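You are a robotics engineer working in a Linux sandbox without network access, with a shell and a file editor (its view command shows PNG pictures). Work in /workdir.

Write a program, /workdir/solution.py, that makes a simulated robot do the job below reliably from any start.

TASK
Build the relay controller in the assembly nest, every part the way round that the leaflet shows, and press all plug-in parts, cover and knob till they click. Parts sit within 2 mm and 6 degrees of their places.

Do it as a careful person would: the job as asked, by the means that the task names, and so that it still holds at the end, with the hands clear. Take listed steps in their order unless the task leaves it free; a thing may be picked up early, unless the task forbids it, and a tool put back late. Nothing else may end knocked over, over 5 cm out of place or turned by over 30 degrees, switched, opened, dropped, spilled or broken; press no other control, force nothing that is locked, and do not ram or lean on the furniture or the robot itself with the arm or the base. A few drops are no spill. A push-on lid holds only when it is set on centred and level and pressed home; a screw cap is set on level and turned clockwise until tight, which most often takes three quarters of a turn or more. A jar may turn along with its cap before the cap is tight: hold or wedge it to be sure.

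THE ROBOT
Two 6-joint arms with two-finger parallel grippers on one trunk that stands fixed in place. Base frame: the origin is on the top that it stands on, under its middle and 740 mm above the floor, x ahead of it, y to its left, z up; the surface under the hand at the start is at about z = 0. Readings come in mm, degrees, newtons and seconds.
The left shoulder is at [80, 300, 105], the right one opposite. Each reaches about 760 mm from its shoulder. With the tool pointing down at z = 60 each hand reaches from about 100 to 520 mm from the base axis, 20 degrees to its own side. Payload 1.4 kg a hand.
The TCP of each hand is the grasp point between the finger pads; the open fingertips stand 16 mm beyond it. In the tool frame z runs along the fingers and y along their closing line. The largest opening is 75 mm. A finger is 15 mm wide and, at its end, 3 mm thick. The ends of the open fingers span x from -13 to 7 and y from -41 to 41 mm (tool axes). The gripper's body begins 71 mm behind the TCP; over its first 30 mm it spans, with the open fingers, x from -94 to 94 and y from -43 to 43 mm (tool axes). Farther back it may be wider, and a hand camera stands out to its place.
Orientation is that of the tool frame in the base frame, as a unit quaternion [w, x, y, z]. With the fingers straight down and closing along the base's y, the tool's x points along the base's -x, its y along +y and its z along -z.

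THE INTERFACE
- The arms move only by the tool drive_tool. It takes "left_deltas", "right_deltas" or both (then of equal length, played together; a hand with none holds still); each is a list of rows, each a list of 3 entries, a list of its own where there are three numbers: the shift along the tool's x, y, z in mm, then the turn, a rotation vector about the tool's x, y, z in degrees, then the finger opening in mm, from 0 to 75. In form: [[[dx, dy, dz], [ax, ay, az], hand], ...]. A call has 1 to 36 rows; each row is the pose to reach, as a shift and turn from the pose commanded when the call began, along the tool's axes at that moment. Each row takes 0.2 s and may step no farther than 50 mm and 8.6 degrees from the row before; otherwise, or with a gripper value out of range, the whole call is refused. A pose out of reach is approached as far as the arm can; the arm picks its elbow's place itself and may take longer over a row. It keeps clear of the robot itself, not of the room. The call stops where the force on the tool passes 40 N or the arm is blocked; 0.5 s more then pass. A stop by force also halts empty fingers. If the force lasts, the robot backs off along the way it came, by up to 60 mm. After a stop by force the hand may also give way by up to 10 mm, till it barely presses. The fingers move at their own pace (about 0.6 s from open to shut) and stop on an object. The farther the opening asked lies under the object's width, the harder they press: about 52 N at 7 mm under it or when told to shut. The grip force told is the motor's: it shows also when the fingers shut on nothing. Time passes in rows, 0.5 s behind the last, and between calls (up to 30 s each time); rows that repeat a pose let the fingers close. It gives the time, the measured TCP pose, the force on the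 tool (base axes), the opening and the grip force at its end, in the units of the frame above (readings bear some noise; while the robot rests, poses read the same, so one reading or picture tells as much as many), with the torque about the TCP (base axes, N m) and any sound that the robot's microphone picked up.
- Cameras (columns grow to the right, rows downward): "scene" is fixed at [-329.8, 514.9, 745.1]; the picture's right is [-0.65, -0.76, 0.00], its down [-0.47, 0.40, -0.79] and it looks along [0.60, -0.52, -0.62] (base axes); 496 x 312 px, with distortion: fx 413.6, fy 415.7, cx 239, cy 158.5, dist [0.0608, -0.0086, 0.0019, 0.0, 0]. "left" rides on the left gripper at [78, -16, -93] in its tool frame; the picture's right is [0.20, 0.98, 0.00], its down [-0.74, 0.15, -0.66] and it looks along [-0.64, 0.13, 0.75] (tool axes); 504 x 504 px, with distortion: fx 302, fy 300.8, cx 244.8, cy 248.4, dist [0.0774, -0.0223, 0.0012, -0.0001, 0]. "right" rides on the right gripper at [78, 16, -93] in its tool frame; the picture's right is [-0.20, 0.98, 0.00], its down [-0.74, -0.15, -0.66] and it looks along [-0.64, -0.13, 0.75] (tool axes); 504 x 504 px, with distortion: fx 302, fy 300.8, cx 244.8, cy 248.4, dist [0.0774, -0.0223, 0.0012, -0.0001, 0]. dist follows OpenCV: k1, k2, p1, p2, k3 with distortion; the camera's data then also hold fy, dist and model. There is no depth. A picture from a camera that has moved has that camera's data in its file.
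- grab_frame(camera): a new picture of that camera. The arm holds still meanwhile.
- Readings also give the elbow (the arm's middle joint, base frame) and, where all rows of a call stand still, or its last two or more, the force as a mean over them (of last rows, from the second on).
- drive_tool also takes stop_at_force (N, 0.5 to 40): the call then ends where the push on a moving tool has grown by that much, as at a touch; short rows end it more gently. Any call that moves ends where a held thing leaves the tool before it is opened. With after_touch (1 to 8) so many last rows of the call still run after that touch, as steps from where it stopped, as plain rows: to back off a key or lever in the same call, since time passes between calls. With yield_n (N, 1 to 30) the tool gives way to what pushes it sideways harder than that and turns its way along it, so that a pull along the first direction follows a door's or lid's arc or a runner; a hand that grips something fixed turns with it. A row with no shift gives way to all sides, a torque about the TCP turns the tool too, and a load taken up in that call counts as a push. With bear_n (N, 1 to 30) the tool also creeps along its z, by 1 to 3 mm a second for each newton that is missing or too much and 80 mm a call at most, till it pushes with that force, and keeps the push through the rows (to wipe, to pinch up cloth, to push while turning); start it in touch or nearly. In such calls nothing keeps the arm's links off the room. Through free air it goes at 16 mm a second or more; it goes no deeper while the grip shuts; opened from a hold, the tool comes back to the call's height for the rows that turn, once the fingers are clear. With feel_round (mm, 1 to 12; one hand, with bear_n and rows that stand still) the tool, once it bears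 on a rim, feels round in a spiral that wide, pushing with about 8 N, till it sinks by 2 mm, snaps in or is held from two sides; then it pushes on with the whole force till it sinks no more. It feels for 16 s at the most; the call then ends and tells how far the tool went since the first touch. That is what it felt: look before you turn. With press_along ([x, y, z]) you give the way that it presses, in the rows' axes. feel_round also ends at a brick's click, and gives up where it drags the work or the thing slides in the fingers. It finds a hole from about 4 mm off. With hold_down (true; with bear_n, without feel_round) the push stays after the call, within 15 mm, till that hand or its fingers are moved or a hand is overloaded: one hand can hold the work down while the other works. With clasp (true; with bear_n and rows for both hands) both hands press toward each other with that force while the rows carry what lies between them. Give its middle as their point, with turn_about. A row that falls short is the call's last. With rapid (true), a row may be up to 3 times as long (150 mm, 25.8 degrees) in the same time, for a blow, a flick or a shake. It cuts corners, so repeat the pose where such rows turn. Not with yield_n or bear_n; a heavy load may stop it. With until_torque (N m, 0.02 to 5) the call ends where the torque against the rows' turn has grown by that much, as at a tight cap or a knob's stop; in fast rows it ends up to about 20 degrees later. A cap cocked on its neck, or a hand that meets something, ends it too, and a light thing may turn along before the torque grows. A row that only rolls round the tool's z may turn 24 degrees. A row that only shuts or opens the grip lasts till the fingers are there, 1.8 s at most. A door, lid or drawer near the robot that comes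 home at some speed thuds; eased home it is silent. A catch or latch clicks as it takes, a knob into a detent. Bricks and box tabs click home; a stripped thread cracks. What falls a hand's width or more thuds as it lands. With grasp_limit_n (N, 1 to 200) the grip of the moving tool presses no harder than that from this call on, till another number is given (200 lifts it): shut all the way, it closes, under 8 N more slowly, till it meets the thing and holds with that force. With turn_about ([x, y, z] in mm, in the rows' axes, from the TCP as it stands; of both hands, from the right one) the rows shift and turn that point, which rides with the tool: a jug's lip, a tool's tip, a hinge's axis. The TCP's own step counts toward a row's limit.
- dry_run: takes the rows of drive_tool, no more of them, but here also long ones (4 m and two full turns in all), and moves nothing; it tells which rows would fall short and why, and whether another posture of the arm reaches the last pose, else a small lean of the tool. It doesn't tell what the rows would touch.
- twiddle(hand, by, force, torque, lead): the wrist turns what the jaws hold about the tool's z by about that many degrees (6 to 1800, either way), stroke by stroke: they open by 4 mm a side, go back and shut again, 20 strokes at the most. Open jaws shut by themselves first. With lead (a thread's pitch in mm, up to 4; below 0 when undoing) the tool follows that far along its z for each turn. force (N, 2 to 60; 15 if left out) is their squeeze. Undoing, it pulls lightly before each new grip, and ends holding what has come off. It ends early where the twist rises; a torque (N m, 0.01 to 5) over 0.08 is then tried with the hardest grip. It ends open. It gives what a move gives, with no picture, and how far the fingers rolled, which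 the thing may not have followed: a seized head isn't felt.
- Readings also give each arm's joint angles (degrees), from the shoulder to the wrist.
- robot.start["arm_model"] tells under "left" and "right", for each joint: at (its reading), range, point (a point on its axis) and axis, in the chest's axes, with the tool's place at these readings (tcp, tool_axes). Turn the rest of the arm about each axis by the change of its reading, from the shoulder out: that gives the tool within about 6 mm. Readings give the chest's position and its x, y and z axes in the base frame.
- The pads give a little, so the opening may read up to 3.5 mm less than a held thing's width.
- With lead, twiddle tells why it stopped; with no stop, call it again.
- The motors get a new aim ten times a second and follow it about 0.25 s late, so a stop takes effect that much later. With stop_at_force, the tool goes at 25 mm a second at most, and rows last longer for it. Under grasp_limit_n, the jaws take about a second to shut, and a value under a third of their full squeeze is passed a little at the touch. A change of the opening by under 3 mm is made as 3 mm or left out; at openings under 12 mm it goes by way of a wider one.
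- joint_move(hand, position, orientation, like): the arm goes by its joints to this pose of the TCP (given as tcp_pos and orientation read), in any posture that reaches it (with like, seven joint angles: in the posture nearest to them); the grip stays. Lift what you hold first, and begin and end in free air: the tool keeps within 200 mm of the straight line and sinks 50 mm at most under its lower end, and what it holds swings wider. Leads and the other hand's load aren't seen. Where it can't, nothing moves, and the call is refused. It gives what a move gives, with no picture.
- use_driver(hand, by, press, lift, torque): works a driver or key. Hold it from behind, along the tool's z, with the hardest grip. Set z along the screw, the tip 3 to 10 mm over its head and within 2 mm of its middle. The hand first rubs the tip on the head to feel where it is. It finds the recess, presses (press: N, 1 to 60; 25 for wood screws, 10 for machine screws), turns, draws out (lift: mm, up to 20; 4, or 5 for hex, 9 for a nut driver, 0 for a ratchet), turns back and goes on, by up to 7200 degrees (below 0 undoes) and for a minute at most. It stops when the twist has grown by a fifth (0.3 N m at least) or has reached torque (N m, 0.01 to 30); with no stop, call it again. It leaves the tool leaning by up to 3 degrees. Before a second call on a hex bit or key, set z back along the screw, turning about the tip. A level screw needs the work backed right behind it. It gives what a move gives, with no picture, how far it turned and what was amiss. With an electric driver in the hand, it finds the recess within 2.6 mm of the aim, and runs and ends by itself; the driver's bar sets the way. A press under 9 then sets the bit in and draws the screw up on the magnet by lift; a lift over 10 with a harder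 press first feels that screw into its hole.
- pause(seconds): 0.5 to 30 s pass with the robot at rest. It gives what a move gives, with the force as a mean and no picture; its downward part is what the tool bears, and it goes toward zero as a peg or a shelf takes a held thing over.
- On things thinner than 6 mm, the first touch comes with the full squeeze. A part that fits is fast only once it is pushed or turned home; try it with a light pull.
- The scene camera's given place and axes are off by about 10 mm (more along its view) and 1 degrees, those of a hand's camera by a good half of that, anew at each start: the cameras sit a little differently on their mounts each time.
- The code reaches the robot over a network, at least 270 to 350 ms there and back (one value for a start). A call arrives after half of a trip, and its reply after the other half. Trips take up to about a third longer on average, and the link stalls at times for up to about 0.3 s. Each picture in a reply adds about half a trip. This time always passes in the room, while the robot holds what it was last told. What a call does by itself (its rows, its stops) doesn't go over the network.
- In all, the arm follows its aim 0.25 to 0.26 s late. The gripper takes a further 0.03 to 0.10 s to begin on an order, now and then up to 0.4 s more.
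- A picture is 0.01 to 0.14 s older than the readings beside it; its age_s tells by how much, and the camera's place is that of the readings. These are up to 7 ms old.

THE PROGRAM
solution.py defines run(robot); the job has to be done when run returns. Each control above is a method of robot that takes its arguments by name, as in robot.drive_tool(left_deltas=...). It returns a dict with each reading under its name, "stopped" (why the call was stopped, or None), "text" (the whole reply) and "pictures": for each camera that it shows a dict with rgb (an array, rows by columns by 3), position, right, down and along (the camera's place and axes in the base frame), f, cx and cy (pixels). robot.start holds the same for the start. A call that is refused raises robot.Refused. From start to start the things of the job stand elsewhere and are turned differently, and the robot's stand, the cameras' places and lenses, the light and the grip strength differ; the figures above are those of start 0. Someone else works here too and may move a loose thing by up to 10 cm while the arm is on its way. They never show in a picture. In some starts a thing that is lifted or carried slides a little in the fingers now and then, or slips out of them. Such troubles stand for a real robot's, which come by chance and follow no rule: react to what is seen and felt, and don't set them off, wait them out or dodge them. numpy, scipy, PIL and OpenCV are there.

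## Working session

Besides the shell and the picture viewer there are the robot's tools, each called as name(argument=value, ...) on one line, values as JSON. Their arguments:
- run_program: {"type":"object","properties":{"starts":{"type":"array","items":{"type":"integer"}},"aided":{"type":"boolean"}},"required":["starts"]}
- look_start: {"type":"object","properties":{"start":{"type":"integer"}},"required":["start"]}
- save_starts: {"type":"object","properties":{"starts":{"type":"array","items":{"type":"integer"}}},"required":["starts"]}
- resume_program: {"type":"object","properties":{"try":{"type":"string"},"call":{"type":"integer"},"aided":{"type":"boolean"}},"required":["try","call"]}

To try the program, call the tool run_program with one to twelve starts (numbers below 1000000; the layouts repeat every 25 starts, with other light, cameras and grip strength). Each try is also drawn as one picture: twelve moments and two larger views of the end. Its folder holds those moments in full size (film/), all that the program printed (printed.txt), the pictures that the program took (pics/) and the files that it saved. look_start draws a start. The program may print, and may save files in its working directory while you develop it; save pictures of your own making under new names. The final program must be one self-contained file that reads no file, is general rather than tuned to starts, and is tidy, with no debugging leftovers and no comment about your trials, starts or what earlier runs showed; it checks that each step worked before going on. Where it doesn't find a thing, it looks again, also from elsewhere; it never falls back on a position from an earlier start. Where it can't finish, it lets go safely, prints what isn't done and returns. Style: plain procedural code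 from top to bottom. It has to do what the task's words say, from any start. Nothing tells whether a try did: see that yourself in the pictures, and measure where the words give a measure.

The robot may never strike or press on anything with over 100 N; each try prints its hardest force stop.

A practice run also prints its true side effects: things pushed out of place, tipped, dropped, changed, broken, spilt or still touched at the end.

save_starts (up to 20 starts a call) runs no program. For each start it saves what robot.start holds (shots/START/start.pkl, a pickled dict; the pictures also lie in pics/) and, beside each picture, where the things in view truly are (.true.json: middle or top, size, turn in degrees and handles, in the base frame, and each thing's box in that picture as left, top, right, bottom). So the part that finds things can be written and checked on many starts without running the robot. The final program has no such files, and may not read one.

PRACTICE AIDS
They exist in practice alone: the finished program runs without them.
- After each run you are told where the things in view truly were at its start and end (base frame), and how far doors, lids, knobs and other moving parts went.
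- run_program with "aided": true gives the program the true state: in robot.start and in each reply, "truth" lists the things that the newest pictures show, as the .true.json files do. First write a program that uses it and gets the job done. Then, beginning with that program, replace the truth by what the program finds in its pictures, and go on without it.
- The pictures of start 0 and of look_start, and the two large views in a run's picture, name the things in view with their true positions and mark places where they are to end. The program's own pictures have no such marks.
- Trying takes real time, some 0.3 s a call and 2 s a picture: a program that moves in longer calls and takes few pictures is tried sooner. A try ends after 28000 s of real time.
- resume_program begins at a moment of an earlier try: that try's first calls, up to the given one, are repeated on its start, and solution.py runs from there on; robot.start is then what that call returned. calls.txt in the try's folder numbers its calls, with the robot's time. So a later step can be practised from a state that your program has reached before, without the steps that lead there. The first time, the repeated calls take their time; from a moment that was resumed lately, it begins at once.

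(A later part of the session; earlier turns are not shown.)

```bash
cd /workdir; sed -n 300,430p src/40_vision.py; cat src/90_job.py
```

```text
    shape["halo"] = np.array(halo)


def likeness(pictures, shape, poses):
    """From -1 to 1: how well the colours in some pictures agree with a shape at each of several poses."""
    patches, halo = shape["patches"], shape["halo"]
    points = np.vstack([patches[:, :3], halo[:, :3]]).T.astype(np.float32)
    paints, inner = patches[:, 6].astype(int), len(patches)
    main = np.bincount(paints).argmax()
    total, trust = np.zeros(len(poses)), np.zeros(len(poses))
    for picture in pictures:
        local = (inverse(camera_pose(picture)) @ poses).astype(np.float32)
        middle = local[:, :3, :3] @ shape["middle"] + local[:, :3, 3]
        near = np.flatnonzero((np.abs(middle[:, :2]).max(1) < 0.85 * middle[:, 2] + shape["radius"]) & (middle[:, 2] > 20))
        R = local[near, :3, :3]
        seen = (R @ points).transpose(0, 2, 1) + local[near, None, :3, 3]
        pixels = (project(picture, seen) + 0.5).astype(np.int32)
        column, row = pixels[..., 0].clip(0, 503), pixels[..., 1].clip(0, 503)
        shown = (column == pixels[..., 0]) & (row == pixels[..., 1]) & (seen[..., 2] > 15) & ~picture["hidden"][row, column]
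        eye = unit(-(middle[near, None] @ R)[:, 0])
        facing = np.clip(eye @ patches[:, 3:6].T * 2.5 - 0.25, 0, 1)
        edge = (eye @ halo[:, 3:6].T) * (eye @ halo[:, 6:].T) < 0
        odds = picture["odds"]
        inside = odds[row[:, :inner], column[:, :inner], paints] / 127.5 - 1
        outside = (picture["ground"][row[:, inner:], column[:, inner:]] - odds[row[:, inner:], column[:, inner:], main].astype(float)) / 255
        score, share = 0, 1
        for value, weight, known, part in [(inside, facing, shown[:, :inner], 0.6), (outside, edge, shown[:, inner:], 0.4)]:
            score = score + part * (value * weight * known).sum(1) / ((weight * known).sum(1) + 1e-6)
            share = share * (weight * known).sum(1) / (weight.sum(1) + 1e-6)
        total[near] += score * share * (2 + score) ** 2
        trust[near] += share * (2 + score) ** 2
    return total / np.maximum(trust + 0.6, 5.0)


def support(spots, kind):
    """About the height of what a thing would lie on at some spots: the nest or what is built in it, the tray or the mat."""
    heights = np.zeros(len(spots))
    for thing in NOW["things"].values():
        shape = SHAPES[thing["kind"]]
        if thing["built"] or thing["kind"] in {"nest", "tray"} - {kind}:
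            inside = (shape["half"] - np.abs(moved(inverse(thing["pose"]), spots[:, :3])))[:, :2].min(1)
            top = thing["pose"][2, 3] * thing["built"] + shape["middle"][2] + shape["half"][2]
            heights = np.maximum(heights, np.clip(0.5 + inside / 20, 0, 1) * top)
    return heights


def hunt(pictures, kind, near=None, slack=(4, 4), tries=3000, keep=30, upset=None, askew=False):
    """Likely poses of a thing that is at rest, the best first, with their likeness.

    near is a (place, radius) to search in; slack lets the height and the tilt differ, in mm and degrees.
    The search starts from the patches of a telltale paint; with upset, from those of that paint on the thing fallen over.
    With askew, the thing may lean any way.
    """
    shape, chance = SHAPES[kind], NOW["chance"]
    paint = PAINTS.index(upset or TELLTALE[kind])
    rests = RESTS[kind] + RESTS[kind][:2] * 4 if kind in TOPPLERS else RESTS[kind][1:] if upset else RESTS[kind][:1]
    rests = np.array(rests)[chance.integers(len(rests), size=tries)]
    if askew:
        rests[:, :3, :3] = Rotation.from_quat(chance.normal(size=(tries, 4))).as_matrix()
        rests[:, 2, 3] = -(rests[:, 2, :3] @ shape["dots"][::10, :3].T).min(1)
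    marks = shape["patches"][shape["patches"][:, 6] == paint][:, :3]
    marks = (rests[:, :3, :3] @ marks[chance.integers(len(marks), size=tries), :, None])[..., 0] + rests[:, :3, 3]
    sights = [np.zeros((0, 7))]
    for picture in pictures:
        _, blobs, stats, _ = cv2.connectedComponentsWithStats(((picture["odds"][..., paint] > 140) & ~picture["hidden"]).astype(np.uint8))
        rows, columns = np.nonzero(blobs)
        area = stats[blobs[rows, columns], cv2.CC_STAT_AREA]
        pick = chance.permutation(np.flatnonzero(area > 5))[:20000]
        if len(pick):
            camera = camera_pose(picture)
            directions = rays(picture, np.column_stack([columns[pick], rows[pick]])) @ camera[:3, :3].T
            sights.append(np.column_stack([np.tile(camera[:3, 3], (len(pick), 1)), directions, area[pick] ** -0.6 * len(area) / len(pick)]))
    sights = np.vstack(sights)
    ground = sights[:, :2] + sights[:, 3:5] * (marks[:, 2].mean() - sights[:, 2:3]) / np.minimum(sights[:, 5:6], -1e-3)
    centre, radius = near or ((350, 0), 900)
    sights = sights[np.linalg.norm(ground - centre[:2], axis=1) < radius + shape["radius"]]
    if not len(sights):
        return []
    sights = sights[chance.choice(len(sights), tries, p=sights[:, 6] / sights[:, 6].sum())]
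    states = np.zeros((tries, 6))
    for _ in range(2):
        spots = sights[:, :3] + sights[:, 3:6] * (marks[:, 2:] + states[:, 2:3] - sights[:, 2:3]) / sights[:, 5:6]
        states[:, 2] = support(spots, kind)
    middles = rests[:, :3, :3] @ shape["middle"] + rests[:, :3, 3]
    states[:, 5] = chance.uniform(-np.pi, np.pi, tries)
    states[:, :2] = (spots + Rotation.from_rotvec(states[:, 3:]).apply(middles - marks))[:, :2]

    def rate(states, rests):
        poses = np.tile(np.eye(4), (len(states), 1, 1))
        poses[:, :3, :3] = Rotation.from_euler("xyz", states[:, 3:]).as_matrix() @ rests[:, :3, :3]
        poses[:, :3, 3] = states[:, :3] - poses[:, :3, :3] @ shape["middle"]
        poses[:, 2, 3] += rests[:, 2, :3] @ shape["middle"] + rests[:, 2, 3]
        strain = ((states[:, 2] - support(states, kind)) / slack[0]) ** 2 + (np.degrees(states[:, 3:5]) ** 2).sum(1) / slack[1] ** 2
        strain += 6 if upset or askew else 3 * (np.abs(rests[:, 2, 0]) < 0.5) * (kind in TOPPLERS)
        return poses, likeness(pictures, shape, poses) - 0.02 * strain - (np.linalg.norm(states[:, :2] - centre[:2], axis=1) > radius)

    best = np.argsort(-rate(states, rests)[1])[:keep]
    states, rests = states[best], rests[best]
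    stride = 2.5 + 0.04 * shape["radius"]
    scale = np.array([stride, stride, slack[0] / 2, *np.radians([slack[1] / 2] * 2), 1.2 * stride / shape["radius"]])
    for size in (1.5, 1, 0.7, 0.5, 0.3):
        tried = states[:, None] + chance.normal(size=(len(states), 20, 6)) * scale * size * (np.arange(20) > 0)[:, None]
        poses, scores = rate(tried.reshape(-1, 6), np.repeat(rests, 20, 0))
        best = scores.reshape(-1, 20).argmax(1) + 20 * np.arange(len(states))
        states, poses, scores = tried.reshape(-1, 6)[best], poses[best], scores[best]
    likely = []
    for k in np.argsort(-scores):
        if all(mm > 0.3 * shape["radius"] or degrees > 25 for mm, degrees in (apart(poses[k], T) for T, _ in likely)):
            likely.append((poses[k], scores[k]))
    return likely


TELLTALE = {"nest": "dark", "base": "grey", "board": "blue", "cover": "blue", "yellow relay": "yellow", "teal relay": "teal",
            "fuse": "red", "orange plug": "orange", "green plug": "green", "display": "pcb", "knob": "pale", "tray": "pink",
            "bin": "dark", "leaflet": "pale"}
UPSET_TELLTALES = {"knob": ["dark"], "display": ["pcb", "olive"], "cover": ["pale"]}
TOPPLERS = ("yellow relay", "teal relay", "fuse", "orange plug", "green plug")

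# The poses in which each kind of thing can rest on the mat, the usual ones first. The topplers can't stand on their pins.
FACES = [hinge(0, np.radians(angle)) for angle in (0, 90, 180, 270)] + [pitched(-90), pitched(90)]
TURNS = dict({kind: FACES[::-1] for kind in TOPPLERS}, knob=FACES, cover=FACES[:4],
             display=[hinge(0, np.radians(angle)) for angle in (0, 106, -153, -107, -38)] + [pitched(angle) for angle in (55, -55, 120, -120)])
RESTS = {kind: [raised(T, -moved(T, shape["dots"][:, :3])[:, 2].min()) for T in TURNS.get(kind, FACES[:1])] for kind, shape in SHAPES.items()}
for each in SHAPES:
    add_patches(each)
SHAPES["leaflet"].update(
    patches=np.array([(x, -96.5 + 0.5075 * z, z, 0, -0.89, 0.45, PAINTS.index("pale")) for z in (3, 9, 20, 45) for x in np.linspace(-205, 205, 21)]),
    halo=np.array([(x, y, 0, 0, 0, 1, 0, 0, -1) for x, y in [*itertools.product(np.linspace(-205, 205, 15), (-102, -115)),
                                                           *itertools.product((-230, -217, 217, 230), (-98, -92, -86, -80))]]))
# ---------------------------------------------------------------- the job

# For each part: its seat in the nest's frame; the heights above the seat at which it is lined up, the last one a little
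# above where it would be stopped if it missed; and the height below which it must have found its way in.
SEATS = {"base": (shift(z=8), (18, 10.5), 5),
         "board": (shift(z=14), (19, 10.5), 5),
         "yellow relay": (shift(RELAY_XS[0], 0, 16), (16, 9), 5),
         "teal relay": (shift(RELAY_XS[1], 0, 16), (16, 9), 5),
         "second yellow relay": (shift(RELAY_XS[2], 0, 16), (16, 9), 5),
         "fuse": (shift(FUSE_X, 0, 16.3), (16, 9), 4.8),
         "display": (shift(48, 0, 29.5), (17, 9.5), 5.3),
         "cover": (shift(z=16.7), (58, 22, 14), 5),
         "knob": (shift(48, -12, 56), (17, 10), 5.5),
         "orange plug": (shift(88, 0, 23.8), (18, 11), 6.7),
         "green plug": (shift(-88, 0, 23.8) @ yawed(180), (18, 11), 6.7)}
LAID_IN = ("base", "board")
ATTEMPTS = 10
PECKS = 10
SPOTS = np.mgrid[-10:11, -10:11].reshape(2, -1).T * 0.35


def is_built(name):
    return name in NOW["things"] and NOW["things"][name]["built"]


def seat_of(name):
    """Where a part belongs, going by the part that takes it if that is built in."""
    holder = "base" if name in ("base", "board", "cover") else "board"
    if name == holder or not is_built(holder):
        return NOW["things"]["nest"]["pose"] @ SEATS[name][0]
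    return NOW["things"][holder]["pose"] @ inverse(SEATS[holder][0]) @ SEATS[name][0]


def register(name, pictures):
    """Fits the assembly and the held part to some pictures at once; gives what each picture showed of the held part.

    Unknown are five twists about the named part's seat: of each arm, of the housing in the nest, of the board in the
    housing, and of the part in the fingers.
    """
    things, seat, holder = NOW["things"], twist(untwist(seat_of(name))), next(iter(NOW["held"]), None)
    housing = [part for part in ("base", "cover") if is_built(part)]
    bodies = [(["nest"], (0, 0, 0, 0, 0), (0.3, 0.7, 0.1)), (housing, (0, 0, 1, 0, 0), (0.3, 0.7, 0.1)),
              ([part for part in PARTS if is_built(part) and part not in housing], (0, 0, 1, 1, 0), (0.2, 0.7, 0.1)),
              ([name] * bool(holder), (holder == "left", holder == "right", 0, 0, 1), (0.2, 1.2 if name in LARGE else 2.5, 0.2))]
    bodies = [(names, np.array(signs), play, joined([(SHAPES[kind_of(each)], inverse(things[names[0]]["pose"]) @ things[each]["pose"])
                                                     for each in names])) for names, signs, play in bodies if names]
    unsure = [min(1, 0.15 + 0.5 * (hand == holder) + stride(NOW["joints"][hand], NOW["registered"].get(hand, 0)) / 100) for hand in SIDE]
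    pads = adjoint(inverse(seat) @ tool_pose(holder or "left") @ shift(z=10))
    state, offsets = np.zeros(30), {}
    for width in (7, 4, 2.5, 1.4, 0.8):
        slide = np.diag(variances([0.4, 0.4, 0.02, 0.02, 0.02, 0.12])) * (1 if width < 3 else 0.02)
        doubts = block_diag(*[np.diag(variances([2.5, 2.5, 2, 0.5, 0.5, 0.6])) * share ** 2 for share in unsure], slide, slide,
                            pads @ np.diag(variances([2, 1, 2, 1, 1.5, 1])) @ pads.T)
        follow_hands()
        terms = []
        for picture, (names, signs, play, shape) in itertools.product(pictures, bodies):
            view, before = (picture["hand"], names[0]), offsets.get((picture["hand"], names[0]), np.zeros(6))
            term = edge_term(views_of(names, [picture])[0], shape, seat @ twist(before), inverse(seat) @ things[names[0]]["pose"],
                             width, play, signs - np.eye(5)[list(SIDE).index(picture["hand"])])
            terms += [dict(term, view=view, before=before)] if term else []
        step = best_step(terms, np.linalg.inv(doubts), state, width)
        state, offsets = state + step, {term["view"]: term["offset"] for term in terms}
        for k, hand in enumerate(SIDE):
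            learnt = NOW["learnt"][hand]
            learnt[STAND] = untwist(seat @ twist(step[6 * k:][:6]) @ inverse(seat) @ twist(learnt[STAND]))
        for names, signs, _, _ in bodies:
            for each in names:
                things[each]["pose"] = seat @ twist(signs @ step.reshape(5, 6)) @ inverse(seat) @ things[each]["pose"]
        if holder:
            things[name]["grip"] = inverse(tool_pose(holder)) @ things[name]["pose"]
    NOW["registered"] = {picture["hand"]: picture["joints"] for picture in pictures}
    sightings = [sighting_of(term) for term in terms]
    fixed = [s for s in sightings if not holder or s["view"][1] != name]
    say("   reg", " ".join("%s.%s %d/%d" % (s["view"][0][0], s["view"][1][:5], s["found"], s["sought"]) for s in sightings), *[np.round(v, 1) for v in state.reshape(5, 6)[:, :3]])
    if share_found(fixed) < 0.35 or sum(s["found"] for s in fixed) < 50:
        raise Trouble(f"the seat of the {name} isn't where it was")
    return [s for s in sightings if holder and s["view"][1] == name]


def post_watch(hand, name, elsewhere=False):
    """Puts the free hand's camera where it sees a part's seat from the side, as one camera can't judge depth."""
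    seat, grip = seat_of(name), NOW["held"][hand]["grip"]
    postures = [NOW["joints"][hand], joints_for(hand, seat @ inverse(grip), -2)]
    own = unit((seat @ inverse(grip) @ camera_seat(hand) - seat)[:3, 3])
    former = unit((tool_pose(OTHER[hand]) @ camera_seat(OTHER[hand]) - seat)[:3, 3]) * elsewhere
    avoid = [bulk for q in postures if q is not None for bulk in arm_bulks(hand, q)]
    shape = SHAPES[kind_of(name)]
    screens = table_of(arm_bulks(hand, postures[0])[:4] + [(SHAPES[t["kind"]]["bulk"], t["pose"]) for t in NOW["things"].values() if t["built"]]
                       + [(FLOOR, np.eye(4))])
    corners = moved(raised(seat, SEATS[name][1][-1]), shape["middle"] + 0.8 * np.array(box(*shape["half"])))

    def dislike(toward):
        lines = corners[:, None] + np.arange(3, 60, 4)[:, None] * toward
        hidden = ((screens[..., :3] @ lines.reshape(-1, 3).T + screens[..., 3:]).max(1).min(0) < 0).reshape(8, -1).any(1).mean()
        return (500 / np.linalg.norm(np.cross(toward, own)) + 300 * abs(toward @ seat[:3, 0]) + 400 * abs(toward[2] - 0.55)
                + 900 * hidden + 3000 * max(0, toward @ former - 0.8))

    go_to_one(viewpoints([OTHER[hand]], seat[:3, 3], 190, dislike, avoid), 0)


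def watch(hand, name):
    """Learns from both cameras where the held part is; gives how far the corners of its underside are from their places."""
    held_by(hand)
    pictures = [snap(hand), snap(OTHER[hand])]
    telling = 1 if name in LARGE else 2
    if least_share(register(name, pictures)[:telling]) < 0.55:
        check_held(hand, pictures[:telling])
        register(name, pictures)
    thing, seat = NOW["held"][hand], seat_of(name)
    say("   watch", np.round(untwist(inverse(seat) @ thing["pose"]) * [1, 1, 1, 57, 57, 57], 1))
    underside = SHAPES[thing["kind"]]["corners"][::2] * (name != "knob")
    return moved(inverse(seat) @ thing["pose"], underside) - underside


def ways_to_hold(thing):
    return [way_held(hand) for hand in NOW["held"]] or ways_to_take(thing, thing["pose"])


def put_aside(thing):
    """Lays a part on a free place, from which it can be built in; if the fingers can't get round it, drags it a little."""
    name, ways = thing["name"], ways_to_hold(thing)
    move = ways and plan_move(thing, ways[:12], seat_of(name), SEATS[name][1][0])
    if ways and not move and (NOW["held"] or is_upset(thing) and thing["kind"] not in TOPPLERS):
        move = plan_release(thing, min(ways, key=lambda way: lean_of(way["tool"]) + way["cost"] / 4))
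    pull = not move and not NOW["held"] and plan_drag(thing)
    say("move", name, move and (move[0]["hand"], move[0].get("cost"), move[1][:3, 3]), pull and (pull[0], lean_of(pull[1]), pull[2]))
    if pull:
        drag(thing, *pull)
    elif move:
        if not NOW["held"]:
            take(thing, move[0])
        lay_down(move[0]["hand"], move[1])
    else:
        raise Trouble(f"the {name} can't be moved")


def clear_nest():
    """Moves the parts that lie on the nest or against it."""
    nest = NOW["things"]["nest"]
    for _ in range(6):
        picture = look_at(middle_of(nest), 260)
        if picture is None:
            break
        refresh(picture)
        gather(PARTS, [picture])
        zone = table_of([(KEEP_FREE, nest["pose"])])

        def in_the_way(name):
            return leeway([(SHAPES[kind_of(name)]["bulk"], NOW["things"][name]["pose"])], zone) < 0

        names = [name for name in PARTS[1:] if name in NOW["things"] and in_the_way(name)]
        if not names:
            return
        for name in NOW["chance"].permutation(names).tolist() if NOW["doubt"] else names:
            thing = locate(name)
            if in_the_way(name):
                put_aside(thing)
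    raise Trouble("the nest can't be cleared")


def fetch(name):
    """Gets a part into a hand that can build it in, by way of the other hand or of another place if need be; gives that hand."""
    for _ in range(10):
        thing = NOW["things"][name] if NOW["held"] else locate(name)
        way, place, taking = plan_carry(thing, ways_to_hold(thing), seat_of(name), SEATS[name][1][0]) or (None, None, None)
        say("carry", name, way and (way["hand"], round(way["cost"])), taking and round(taking["cost"]))
        if way is None:
            put_aside(thing)
        elif not NOW["held"]:
            mark("plan " + name)
            take(thing, way)
        elif taking:
            pass_on(way["hand"], place, taking)
        else:
            return way["hand"]
    raise Trouble(f"the {name} can't be brought to its seat")


def likeliest_spot(missed):
    """Where beside its seat a part will most likely go in, if it didn't at some spots."""
    def nearness(spots):
        return np.exp(-((SPOTS[:, None] - np.reshape(spots, (-1, 2))) ** 2).sum(2) / 1.3)

    odds = np.exp(-np.linalg.norm(SPOTS, axis=1) / (0.55 + NOW["doubt"] / 30)) * (1 - 0.8 * nearness(missed)).prod(1)
    return SPOTS[(nearness(SPOTS) @ odds).argmax()]


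def insert(hand, name):
    """Sets the held part down on its seat, here and there till it sinks in; then presses it home and lets go of it."""
    thing, (_, heights, entered) = held_by(hand), SEATS[name]
    underside, missed, drift = SHAPES[thing["kind"]]["corners"][::2], [], np.zeros(2)

    def tool_at(*offset):
        return seat_of(name) @ shift(*offset) @ inverse(thing["grip"])

    reach(hand, tool_at(0, 0, heights[0]))
    for peck in range(PECKS):
        if peck in (0, 5):
            post_watch(hand, name, elsewhere=peck > 0)
            missed.clear()
        aim = likeliest_spot(missed) - drift
        for height in heights[-1 if peck else 0:]:
            watch(hand, name)
            settle(hand, tool_at(*aim, height), moved(thing["grip"], underside), 0.9 if height == heights[-1] else 2.5)
        say("aim", aim)
        mark("lined " + name)
        glide(hand, tool_at(*aim, -1.5), 3)
        off = watch(hand, name)
        missed.append(off[:, :2].mean(0))
        drift += ((missed[-1] - aim).clip(-3, 3) - drift) / (peck + 2.5)
        for step, forces in enumerate([[8]] if name in LAID_IN else [[22], [28, 32]]):
            if not NOW["clicks"] and (off[:, 2].max() < entered or step == 0 and np.abs(missed[-1]).max() < 3):
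                push(hand, moved(thing["grip"], np.zeros(3)), forces)
                off = off if NOW["clicks"] else watch(hand, name)
        if NOW["clicks"] or np.abs(off[:, :2]).max() < 3 and off[:, 2].max() < (3 if name in LAID_IN else entered - 1):
            mark("final " + name)
            let_go(hand, seat_of(name))["built"] = True
            return
        glide(hand, raised(tool_pose(hand), heights[-1] + 1 - off[:, 2].max()), 4)
    glide(hand, raised(tool_pose(hand), heights[0] - heights[-1]))
    raise Trouble(f"the {name} doesn't go in")


def press_home(name):
    """Presses on a part in its seat with the shut fingertips."""
    thing = NOW["things"][name]
    touch = plan_touch(thing, top_of(thing), (0, 0, 0), (0, 12, 24))
    if touch is None:
        raise Trouble(f"the {name} can't be pressed")
    hand, T = touch
    reach(hand, raised(T, 20), 0)
    register(name, [snap(hand)])
    settle(hand, raised(T, 8), FINGERTIPS, 1.5)
    glide(hand, T, 4)
    push(hand, FINGERTIPS[0], [22, 28, 32])
    glide(hand, raised(T, 20))


def build_in(name):
    """Gets a part into its seat; tells whether it is now built in for good. One that won't click is taken out next time."""
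    if not is_built(name):
        if name == "base":
            clear_nest()
        hand = fetch(name)
        mark("held " + name)
        NOW["clicks"] = 0
        insert(hand, name)
    if name in LAID_IN:
        return True
    for _ in range(2):
        if not NOW["clicks"]:
            press_home(name)
    NOW["things"][name]["built"] = NOW["clicks"] > 0
    return NOW["clicks"] > 0


def free_hands():
    """Lays aside what is still held."""
    for hand in list(NOW["held"]):
        set_jaws(hand, 0)
        put_aside(held_by(hand))


def park():
    """Takes both hands clear of the work."""
    for hand in SIDE:
        if not go_to_one([(hand, q) for q in PARKINGS]):
            glide(hand, raised(tool_pose(hand), 30))
            raise NoWay(f"there is no clear way for the {hand} arm")


def assemble(name):
    """Builds one part in, again and again if need be, and less and less in the same way; tells whether it worked."""
    for attempt in range(ATTEMPTS):
        try:
            NOW["doubt"] = min(12 * attempt, 40)
            calibrate()
            free_hands()
            if attempt % 3 == 2:
                park()
            if build_in(name):
                mark("built " + name)
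                return True
        except (Trouble, NOW["robot"].Refused) as trouble:
            say("TROUBLE", trouble)
            mark("trouble " + name)
    return False


def sits_in_nest():
    """Looks whether the finished controller still sits down between the nest's stops."""
    nest, cover = NOW["things"]["nest"], NOW["things"]["cover"]
    try:
        picture = look_at(middle_of(cover), 250, lambda toward: 300 * abs(toward[2] - 0.75))
        say("sits", picture and apart(sight(nest, picture) @ SEATS["cover"][0], sight(cover, picture)))
        return picture is not None and apart(sight(nest, picture) @ SEATS["cover"][0], sight(cover, picture))[0] < 5
    except (Trouble, NOW["robot"].Refused):
        return False


def withdraw():
    """Lets go of what is still held, if need be right where it is, and parks the arms."""
    for attempt in range(6):
        try:
            for hand, thing in list(NOW["held"].items()) if attempt > 2 else []:
                T = sunk(thing, tool_pose(hand) @ thing["grip"])
                if attempt == 3:
                    glide(hand, T @ inverse(thing["grip"]))
                let_go(hand, T)
            free_hands()
            return park()
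        except (Trouble, NOW["robot"].Refused) as trouble:
            print(f"Withdrawing: {trouble}")


def run(robot):
    begin(robot)
    left = list(PARTS)
    if survey():
        while left and assemble(left[0]):
            left.pop(0)
    if left:
        print("Not built in: " + ", ".join(left))
    elif sits_in_nest():
        print("The relay controller is built.")
    else:
        print("All parts are built in, but the controller isn't seen to sit down in the nest.")
    withdraw()
```

```bash
cd /workdir; cat src/80_planning.py src/85_handling.py
```

```text
# ---------------------------------------------------------------- planning grasps
# A grasp is a dict: the tool's pose in the thing's frame, the width between the jaws, and a cost.

def pinches(aims, closing, width, angles, cost=0):
    """Grasps that put the pads on some points, close along x (0) or y (1) and lean by some angles from the top."""
    return [dict(tool=shift(*aim) @ yawed(90 - 90 * closing) @ pitched(angle) @ yawed(flip) @ DOWN @ shift(z=-11), width=width,
                 cost=cost + 0.3 * np.hypot(*aim[:2]) + 4 * any(aim[:2])) for aim in aims for angle in angles for flip in (0, 180)]


def end_pinches(spots, height, angles, cost):
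    """Grasps from a thing's top to its foot at some spots, from the -y side at an angle of zero."""
    return [dict(grasp, tool=shift(*spot, height / 2) @ hinge(0, np.pi / 2) @ grasp["tool"])
            for spot in spots for grasp in pinches([(0, 0, 0)], 1, height, angles, cost)]


def toppler_grasps(kind):
    """Grasps of the top, with which the part can be built in, then of the middle and of the foot, then from top to foot."""
    half, top = SHAPES[kind]["half"], SHAPES[kind]["corners"][-1, 2]
    grasps = pinches([(x, 0, top - 3.5) for x in (0, -2.5, 2.5)], 1, 2 * half[1], range(-36, 37, 9))
    grasps += pinches([(0, 0, top - 1.5)], 1, 2 * half[1], range(-36, 37, 9), 10)
    grasps += pinches([(0, 0, top - 3.5)], 0, 2 * half[0], range(-36, 37, 9), 25)
    grasps += [grasp for closing in (1, 0) for z, cost in [(top - 11, 0), (0.4 * top - 3.8, 3)]
               for grasp in pinches([(0, 0, z)], closing, 2 * half[closing], range(0, 360, 15), cost + 25 * (1 - closing))]
    return grasps + end_pinches([(0, 10 if kind == "fuse" else 6.5)], top, range(0, 360, 15), 80)


LEANS, ROUND = range(-60, 61, 10), range(0, 360, 10)
GRASPS = {kind: toppler_grasps(kind) for kind in TOPPLERS}
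GRASPS.update(
    base=pinches([(x, 0, 7.5) for x in (0, -35, 35, -70, 70, -93, 93)], 1, 56, LEANS),
    board=pinches([(14.4, 0, 18)], 1, 27.4, LEANS) + pinches([(-88, 0, 11)], 1, 32, LEANS) + pinches([(88, 0, 11)], 1, 25, LEANS),
    cover=pinches([(x, 0, z) for x, z in ((0, 25), (-35, 25), (35, 25), (-64, 29), (64, 29), (-94, 8), (94, 8))], 1, 56, LEANS)
    + pinches([(x, 0, 7) for x in (-35, 35)], 1, 56, range(150, 211, 10))
    + [grasp for y, angles in ((-20, range(-30, 31, 10)), (20, range(150, 211, 10))) for grasp in end_pinches([(-25, y), (0, y), (25, y)], 38.3, angles, 30)],
    display=pinches([(0, 0, 9.5)], 1, 44, ROUND) + pinches([(0, 0, 9.5), (0, -14, 9.5), (0, 14, 11)], 0, 40, ROUND, 10),
    knob=[dict(grasp, tool=yawed(yaw) @ grasp["tool"]) for yaw in range(0, 180, 20) for grasp in pinches([(0, 0, 10)], 1, 19.5, ROUND)])
HOVER = 32
KEEP_FREE = make_bulk([box(130, 50, (0, 50))], 500)


def lean_of(T):
    """Degrees by which the tool leans from straight down."""
    return np.degrees(np.arccos(np.clip(-T[2, 2], -1, 1)))


def strain(hand, T, gap, table, ways, lenient=False):
    """How awkward it is for the tool to be at T and at some poses on its way there; None where it can't be."""
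    if lean_of(T) > 66:
        return None
    postures = [joints_for(hand, P, 3 - 1.5 * lenient) for P in [T] + ways]
    if any(q is None for q in postures):
        return None
    room = min(leeway(gripper_bulks(hand, P, gap), table, 4) for P in [T] + ways)
    links, gripper = link_bulks(true_chain(hand, postures[0])), gripper_bulks(hand, T, gap)
    if (room < 0.9 - lenient or leeway(links[2:], table) < 5 or leeway(gripper, table_of(links[:2])) < 8
            or leeway(gripper + links, table_of([(PILLARS[OTHER[hand]], np.eye(4))])) < 15):
        return None
    as_read = gripper_bulks(hand, chain(hand, postures[0])[-1], gap)
    crowding = 20 - leeway(as_read, table_of([(FIXTURES, np.eye(4))]), 20)
    fumbles = sum(who == hand and max(apart(T, tried)) < 14 for who, tried in NOW["fumbles"])
    return 0.6 * lean_of(T) + 2 * max(0, 15 - min(map(spare, postures))) + 3 * (4 - room) + 4 * crowding + 15 * fumbles


def ways_to_take(thing, T, hands=tuple(SIDE)):
    """The ways in which a thing at T can be taken, the best first: grasps with their hand and opening."""
    table, own = surroundings([thing]), table_of([(SHAPES[thing["kind"]]["bulk"], np.eye(4))])
    ways = []
    for grasp, hand in itertools.product(GRASPS[thing["kind"]], hands):
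        tool = T @ grasp["tool"]
        if lean_of(tool) > 66 or joints_for(hand, tool @ shift(z=-2), 2) is None:
            continue
        for back, extra in [(0, 13), (2, 13), (0, 7), (2, 7), (3.5, 10)]:
            local = grasp["tool"] @ shift(z=-back)
            if leeway(gripper_bulks(hand, T @ local, grasp["width"] + extra)[:4], table, 2) > 0.9:
                cost = strain(hand, T @ local, grasp["width"] + extra, table, [T @ local @ shift(z=-HOVER), raised(T @ local, 25)])
                if cost is not None and leeway(gripper_bulks(hand, local, grasp["width"] + 2), own) > 0.2:
                    ways.append(dict(grasp, tool=local, hand=hand, opening=grasp["width"] + extra,
                                     cost=grasp["cost"] + cost + 2 * back + 13 - extra + NOW["chance"].uniform(0, NOW["doubt"])))
                break
    return sorted(ways, key=lambda way: way["cost"])


def way_held(hand):
    thing = NOW["held"][hand]
    return dict(hand=hand, tool=inverse(thing["grip"]), width=thing["width"], cost=0, held=True)


def placing_strain(thing, way, T, height):
    """The strain of lowering a thing that is held in some way to T, from some height, and of letting go of it there."""
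    tool = T @ way["tool"]
    return strain(way["hand"], tool, way["width"] + 6, surroundings([thing]), [raised(tool, height), tool @ shift(z=-20)], "held" in way)


def seating_strain(thing, way, seat, height):
    """The strain of building a thing in, or None if it can't be built in as it is held."""
    tool, pads, lenient = seat @ way["tool"], moved(way["tool"], np.array([0, 0, 11])), "held" in way
    stretched = distance_from_shoulder(seat[:3, 3], [way["hand"]]) > 480 + NOW["doubt"]
    if stretched or lean_of(tool) > 38 + 8 * lenient or np.hypot(*pads[:2]) > 37 + 8 * lenient:
        return None
    table, gripper = surroundings([thing]), gripper_bulks(way["hand"], tool, way["width"] - 3)
    room, body_room = leeway(gripper[:4], table, 6), leeway(gripper[4:], table, 20)
    cost = placing_strain(thing, way, seat, height) if room > 1.8 - 0.8 * lenient and body_room > 8 - 5 * lenient else None
    sight = np.linspace(raised(seat, 8)[:, 3], (tool @ camera_seat(way["hand"]))[:, 3], 40)[3:]
    hidden = (table @ sight.T).max(1).min() < 2.5
    return cost if cost is None else cost + 8 * (6 - room) + 2 * (20 - body_room) + 15 * hidden


MEETING_PLACES = [(290, 0, 190), (240, 0, 220), (300, 70, 170), (300, -70, 170), (340, 0, 240)]


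def meeting(thing, giving, taking):
    """Where a thing can pass from one hand to the other, or None."""
    giver, taker = giving["hand"], taking["hand"]
    for back in (0, 12, HOVER):
        if leeway(gripper_bulks(taker, taking["tool"] @ shift(z=-back), taking["width"] + 10),
                  table_of(gripper_bulks(giver, giving["tool"], giving["width"])), 6) < (2.5 if "held" in giving else 4):
            return None
    options = []
    for place, stance in itertools.product(MEETING_PLACES, STANCES):
        T = pose(stance[:3, :3] @ taking["tool"][:3, :3].T, place)
        if lean_of(T @ giving["tool"]) < 105:
            postures = [unchain(giver, T @ giving["tool"]), unchain(taker, T @ taking["tool"])]
            if all(q is not None and spare(q) > 6 for q in postures):
                options.append((-min(25, *map(spare, postures)) + 0.01 * stride(postures[0], PARKINGS[0]), len(options), T))
    table = surroundings([thing], 20)
    for _, _, T in sorted(options)[:25]:
        postures = [(way["hand"], joints_for(way["hand"], T @ way["tool"] @ shift(z=-back), 4))
                    for way in (giving, taking) for back in (0, HOVER + 5)]
        if all(q is not None and arm_leeways(hand, q, table).min() > 20 for hand, q in postures):
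            links = [link_bulks(true_chain(hand, q)) for hand, q in postures[::2]]
            if min(leeway(links[k], table_of(arm_bulks(*postures[2 - 2 * k]))) for k in (0, 1)) > 25:
                return T
    return None


def plan_carry(thing, ways, seat, height):
    """One of some ways to hold a thing that gets it into its seat, and where and how to pass it on if that is needed."""
    direct = [(way["cost"] + 2 * cost, k, cost) for k, way in enumerate(ways)
              for cost in [seating_strain(thing, way, seat, height)] if cost is not None]
    _, best, least = min(direct, default=(0, None, np.inf))
    if is_upset(thing) and not (direct and NOW["held"]) and least > 35:
        from_top = [grasp for grasp in GRASPS[thing["kind"]] if lean_of(grasp["tool"]) < 38][:72]
        takers = [dict(grasp, hand=hand, opening=grasp["width"] + 10) for grasp in from_top for hand in SIDE]
        takers = [dict(way, cost=way["cost"] + cost + NOW["chance"].uniform(0, NOW["doubt"] / 2))
                  for way in takers for cost in [seating_strain(thing, way, seat, height)] if cost is not None and cost < least - 25]
        pairs = [(giving, taking) for giving in ways for taking in takers if giving["hand"] != taking["hand"] and giving["cost"] < 75]
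        for giving, taking in sorted(pairs, key=lambda pair: pair[0]["cost"] + 2 * pair[1]["cost"])[:400]:
            place = meeting(thing, giving, taking)
            if place is not None:
                return giving, place, taking
    return (ways[best], None, None) if direct else None


def free_places(thing, rest):
    """Poses in which a thing could rest on the mat, clear of the nest and of everything else; the handiest first."""
    shape, nest = SHAPES[thing["kind"]], NOW["things"]["nest"]["pose"]
    table = np.vstack([surroundings([thing], -100), table_of([(KEEP_FREE, nest)])])
    places = []
    for x, y, yaw in NOW["chance"].uniform((170, -450, 0), (560, 450, 360), (2500 if thing["kind"] in LARGE else 700, 3)):
        T = shift(x, y) @ yawed(yaw) @ shift(*-moved(rest, shape["middle"])[:2]) @ rest
        room = leeway([(shape["bulk"], T)], table, 50)
        if room > 14 and (np.abs(moved(inverse(nest) @ T, shape["middle"])[:2] + (0, 55)) < (450, 185)).all():
            places.append((abs(x - 330) + 0.6 * abs(y) - 5 * room, len(places), T))
    return [T for _, _, T in sorted(places)]


def plan_move(thing, ways, seat, height):
    """One of some ways to hold a thing and a free place to lay it: one from which it can go to its seat, if possible."""
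    moves, rests = [], RESTS[thing["kind"]][:6 if thing["kind"] in TOPPLERS else 1]
    for T in free_places(thing, min(rests, key=lambda rest: lean_of(rest @ ways[0]["tool"]) - 30 * abs(rest[2, 0]))):
        if len(moves) < 30 and sum(apart(T, tried)[0] < 70 for _, tried in moves) < 3:
            move = next(((way, raised(T, drop)) for drop in (0, 2.5, 5) for way in ways
                         if placing_strain(thing, way, raised(T, drop), 25) is not None), None)
            if move and plan_carry(thing, ways_to_take(thing, T), seat, height):
                return move
            moves += [move] if move else []
    return min(moves, key=lambda move: abs(move[1][1, 3]), default=None)


def plan_release(thing, way):
    """The way that a thing is held in, and a free place to set it down on an edge, as near upright as it can be if it can stand."""
    turns = [pitched(lean) @ DOWN @ inverse(way["tool"]) for lean in (0, -34, 34, -42, 42)] + [pose(thing["pose"][:3, :3])]
    for turn in sorted(turns, key=lambda turn: -turn[2, 2] * (thing["kind"] not in TOPPLERS)):
        lowest = np.vstack([moved(turn @ way["tool"], np.array([0, 0, 18])), (turn @ SHAPES[thing["kind"]]["bulk"]["skin"])[:3].T])[:, 2].min()
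        for T in free_places(thing, raised(turn, 1.5 - lowest)):
            if placing_strain(thing, way, T, 25) is not None:
                return way, T
    return None


def top_of(thing):
    """The spot on a thing to press on."""
    shape, T = SHAPES[thing["kind"]], thing["pose"]
    spot = {"board": (14.4, 0, 26.3), "display": (0, 11, 20.3)}.get(thing["kind"]) if T[2, 2] > 0.9 else None
    return moved(T, np.array(spot)) if spot else np.append(middle_of(thing)[:2], moved(T, shape["dots"][:, :3])[:, 2].max())


def plan_touch(thing, spot, step, leans, sink=0):
    """The best hand and tool pose that put the shut fingertips on a spot of a thing and can then sink and go some step, or None."""
    table, own = surroundings([thing]), table_of([(SHAPES[thing["kind"]]["bulk"], thing["pose"])])
    options = []
    for hand, lean, bearing, roll in itertools.product(SIDE, leans, (0, -20, 20, -50, 50, -90, 90, 180), range(0, 360, 30)):
        heading = np.degrees(np.arctan2(spot[1] - 300 * SIDE[hand], spot[0] - 60))
        T = shift(*spot) @ yawed(heading + bearing) @ pitched(-lean) @ yawed(roll) @ DOWN @ shift(z=-16)
        q = unchain(hand, T)
        if q is not None and spare(q) > -3:
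            options.append((0.5 * lean + 2 * max(0, 15 - spare(q)) + NOW["chance"].uniform(0, 1 + NOW["doubt"]), hand, T))
    for _, hand, T in sorted(options, key=lambda option: option[0]):
        tools = [raised(T, 3 - sink), raised(T, 20), shift(*step) @ raised(T, 3 - sink)]
        postures = [joints_for(hand, tool, 1) for tool in tools]
        gripper = gripper_bulks(hand, raised(T, 7), 0)
        tips, rest = leeway(gripper[0:4:2], own), leeway(gripper[1:4:2] + gripper[4:], own)
        if 0 < tips < rest - 1.5 and all(q is not None and arm_leeways(hand, q, table, 5, 0).min() > 3 for q in postures):
            return hand, T
    return None


def plan_drag(thing):
    """A hand, a pose of its shut fingertips at a thing, and a step that drags the thing toward the open mat; or None.

    The fingers hook behind the thing. If they don't reach that far, they press on its top near the rear edge and go only
    a short way, as they creep forward there and would tip it.
    """
    shape, T, table = SHAPES[thing["kind"]], thing["pose"], surroundings([thing], -100)
    room, steps = leeways([(shape["bulk"], T)], table, 6), []
    for angle, length in itertools.product(np.radians(range(0, 360, 20)), (35, 70)):
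        step = length * np.array([np.cos(angle), np.sin(angle), 0])
        if all((leeways([(shape["bulk"], shift(*step * part) @ T)], table, 6) > room - 1).all() for part in (0.25, 0.5, 0.75, 1)):
            far, back = distance_from_shoulder(middle_of(thing) + step), moved(inverse(NOW["things"]["nest"]["pose"]), middle_of(thing) + step)[1]
            cost = max(far - 350, 250 - far, 0) + 0.7 * max(back - 100, 0) - leeway([(shape["bulk"], shift(*step) @ T)], table, 70)
            steps.append((cost + NOW["chance"].uniform(0, NOW["doubt"]), step))
    spots = [top_of(thing) + along * T[:3, 0] for along in ((0, -40, 40) if thing["kind"] == "cover" else (0,))]
    spot, own = min(spots, key=distance_from_shoulder), table_of([(shape["bulk"], T)])
    for share, beyond, sink in ((1, 6, 8), (1, -5, 0), (0, 0, 0)):
        for _, step in sorted(steps, key=lambda option: option[0])[:8]:
            rear = next(k for k in range(300) if (own @ np.append(spot - k * unit(step) - (0, 0, 4), 1)).max(1).min() > 0)
            trail = share * rear + beyond
            step = step if sink else unit(step) * min(np.linalg.norm(step), trail + rear / 2 + 10)
            touch = plan_touch(thing, spot - trail * unit(step), step, (0, 15, 30, 42, 50, 56, 62, 68, 75), sink)
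            if touch:
                say("   hook", beyond, rear)
                return *touch, step
    return None
# ---------------------------------------------------------------- handling

FINGERTIPS = np.array([(0, 0, 16.0)])


def follow_hands():
    for hand, thing in NOW["held"].items():
        thing["pose"] = tool_pose(hand) @ thing["grip"]


def sight(thing, picture, spread=(2.5, 2.5, 1.5, 1, 1, 2)):
    """A thing's pose as one picture shows it; the known pose if something stands in the way of the view."""
    follow_hands()
    T, quality, sightings = fit(views_of(thing["name"], [picture]), SHAPES[thing["kind"]], thing["pose"], spread, (7, 4, 2.5, 1.4, 0.8))
    say("   sight q %.2f" % quality, [s["sought"] for s in sightings])
    if sum(s["sought"] for s in sightings) < 15:
        return thing["pose"]
    if quality < 0.35:
        raise Trouble(f"the {thing['name']} isn't where it was")
    return T


def sight_held(hand, pictures=()):
    """Learns how a thing sits between the fingers, even if it has slid: from some pictures, or from a new one of that hand.

    Tells whether the thing was seen there.
    """
    pictures = pictures or [snap(hand)]
    thing, pads = held_by(hand), tool_pose(hand) @ shift(z=10)
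    follow_hands()
    shape, views, fits, stereo = SHAPES[thing["kind"]], views_of(thing["name"], pictures), [], len(pictures) > 1
    firm = (2, 2, 2, 1, 1.5, 1) if stereo else (2, 0.6, 2, 0.7, 0.5, 0.7)
    line = unit(middle_of(thing) - views[0][1][:3, 3])
    starts = [thing["pose"], thing["pose"], tool_pose(hand) @ thing["first grip"]]
    starts += [shift(*depth * line) @ thing["pose"] for depth in (-4, 4, -8, 8) if stereo]
    starts += [pads @ twist(NOW["chance"].normal(size=6) * (4, 0, 4, 0, 0.15, 0)) @ inverse(pads) @ starts[k % 3] for k in range(9)]
    for attempt, start in enumerate(starts):
        T, quality, sightings = fit(views, shape, start, (3, firm[1], 3, 2, 5, 2) if attempt else firm,
                                    (7, 4, 2.5, 1.4, 0.8), pads, (0.25, 2.5, 0.3))
        doubt = bool(attempt) + (apart(T, thing["pose"])[1] / (10 if stereo else 4)) ** 2
        colours = gain(views, shape, T)[0] if thing["kind"] in TOPPLERS else 0
        fits.append((colours + edge_merit(sightings) - min(shape["radius"], 30) * doubt, T, quality, sightings))
        if attempt and least_share(fits[0][3]) > 0.66:
            break
    _, T, quality, sightings = max(fits, key=lambda result: result[0])
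    say("   held q %.2f" % quality, [round(float(s["found"] / s["sought"]), 2) for s in sightings], np.round(untwist(inverse(pads) @ T @ inverse(thing["pose"]) @ pads) * [1, 1, 1, 57, 57, 57], 1), len(fits))
    if quality > 0.3:
        thing.update(pose=T, grip=inverse(tool_pose(hand)) @ T)
    return quality > 0.3


def check_held(hand, pictures=()):
    if not sight_held(hand, pictures):
        raise Trouble(f"the {NOW['held'][hand]['name']} doesn't sit between the fingers as it should")


def sunk(thing, T):
    """Where a thing would first touch something if it sank straight down from T."""
    table = surroundings([thing])
    while leeway([(SHAPES[thing["kind"]]["bulk"], T)], table) > 0.5:
        T = raised(T, -1)
    return T


def held_by(hand):
    """The thing that a hand holds. If it has slipped out, it is thought to lie below the hand."""
    thing = NOW["held"][hand]
    if NOW["gap"][hand] < 0.5 * thing["width"]:
        T = tool_pose(hand) @ thing["grip"]
        del NOW["held"][hand]
        record(thing["name"], sunk(thing, T if T[2, 2] > 0.9 else shift(*T[:3, 3]) @ RESTS[thing["kind"]][0]))
        raise Trouble(f"the {thing['name']} slipped out of the fingers")
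    return thing


def reach(hand, T, opening=None):
    """Goes through free air to a tool pose."""
    q = joints_for(hand, T, 0)
    if q is None:
        raise Trouble(f"the {hand} arm can't reach that far")
    if stride(q, NOW["joints"][hand]) > 40:
        travel(hand, q, opening)
    else:
        glide(hand, T, opening=opening)


def close_on(thing, way):
    """Brings the open fingers round a thing, by sight, and closes them; gives its pose in the tool frame."""
    hand, T = way["hand"], thing["pose"]
    for _ in range(3):
        reach(hand, T @ way["tool"] @ shift(z=-HOVER), way["opening"])
        T = sight(thing, snap(hand), (4, 4, 4, 0.7, 0.7, 0.7) if "grip" in thing else (2.5, 2.5, 1, 0.7, 0.7, 1.5))
        off = untwist(inverse(tool_pose(hand) @ shift(z=HOVER)) @ T @ way["tool"])
        say("   hover", np.round(off * [1, 1, 1, 57, 57, 57], 1))
        if np.linalg.norm(off[:2]) < 7:
            break
    tool = T @ way["tool"]
    settle(hand, tool @ shift(z=-19), FINGERTIPS, 1.8, tool[:3, 2])
    for short in (0, 3.5):
        glide(hand, tool @ shift(z=-short), 7)
        if 2 < apart(tool @ shift(z=-short), tool_pose(hand))[0] < 6:
            glide(hand, tool @ shift(z=-short))
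        off = untwist(inverse(tool) @ tool_pose(hand))
        if off[2] < -6 or abs(off[0]) > 4.5:
            break
        set_jaws(hand, 0, grasp_limit_n=45)
        say("   closed", np.round(off * [1, 1, 1, 57, 57, 57], 1), NOW["gap"][hand], way["width"])
        if -4 < NOW["gap"][hand] - way["width"] < 1:
            return shift(-off[0], 0, -off[2]) @ inverse(way["tool"])
        if "grip" not in thing:
            break
        set_jaws(hand, way["opening"])
    NOW["fumbles"].append((hand, tool))
    draw_back(hand, way["opening"], HOVER)
    raise Trouble(f"the fingers missed the {thing['name']}")


def draw_back(hand, opening, distance):
    set_jaws(hand, opening)
    glide(hand, tool_pose(hand) @ shift(z=-distance))


def take(thing, way):
    """Picks a thing up."""
    hand = way["hand"]
    grip = close_on(thing, way)
    NOW["held"][hand] = record(thing["name"], thing["pose"])
    NOW["held"][hand].update({"grip": grip, "first grip": grip, "width": way["width"]})
    glide(hand, raised(tool_pose(hand), 25))
    check_held(hand)


def pass_on(giver, place, taking):
    """Passes the held thing to the other hand."""
    thing = held_by(giver)
    reach(giver, place @ inverse(thing["grip"]))
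    check_held(giver)
    grip = close_on(thing, taking)
    opening = thing["width"] + 12
    thing.update({"grip": grip, "first grip": grip, "width": taking["width"]})
    NOW["held"] = {taking["hand"]: thing}
    draw_back(giver, opening, HOVER)
    check_held(taking["hand"])


def let_go(hand, T):
    """Opens the fingers and draws them back; the thing is thought to stay at T."""
    thing = NOW["held"].pop(hand)
    placed = record(thing["name"], T)
    draw_back(hand, thing["width"] + 7, 20)
    return placed


def lay_down(hand, T):
    reach(hand, raised(T, 25) @ inverse(held_by(hand)["grip"]))
    sight_held(hand)
    glide(hand, raised(T, -1) @ inverse(held_by(hand)["grip"]), 6)
    let_go(hand, T)


def drag(thing, hand, T, step):
    """Presses on a thing with the shut fingertips and pulls it along."""
    reach(hand, raised(T, 20), 0)
    seen = sight(thing, snap(hand))
    T = shift(*(seen - thing["pose"])[:3] @ np.append(SHAPES[thing["kind"]]["middle"], 1)) @ T
    settle(hand, raised(T, 9), FINGERTIPS, 2)
    glide(hand, T, 4)
    rows = line_rows(hand, shift(*step) @ tool_pose(hand), 5)
    rows = [(rows[0], force) for force in (2, 4, 6, 8)] + [(q, 8) for q in rows] + [(rows[-1], force) for force in (8, 5, 2, 0)]
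    send({hand: [q + force * bend(hand, q, FINGERTIPS[0]) for q, force in rows]})
    record(thing["name"], shift(*0.7 * step) @ thing["pose"])
    glide(hand, tool_pose(hand) @ shift(z=-20) @ shift(*inverse(T)[:3, 2] * 15))
```

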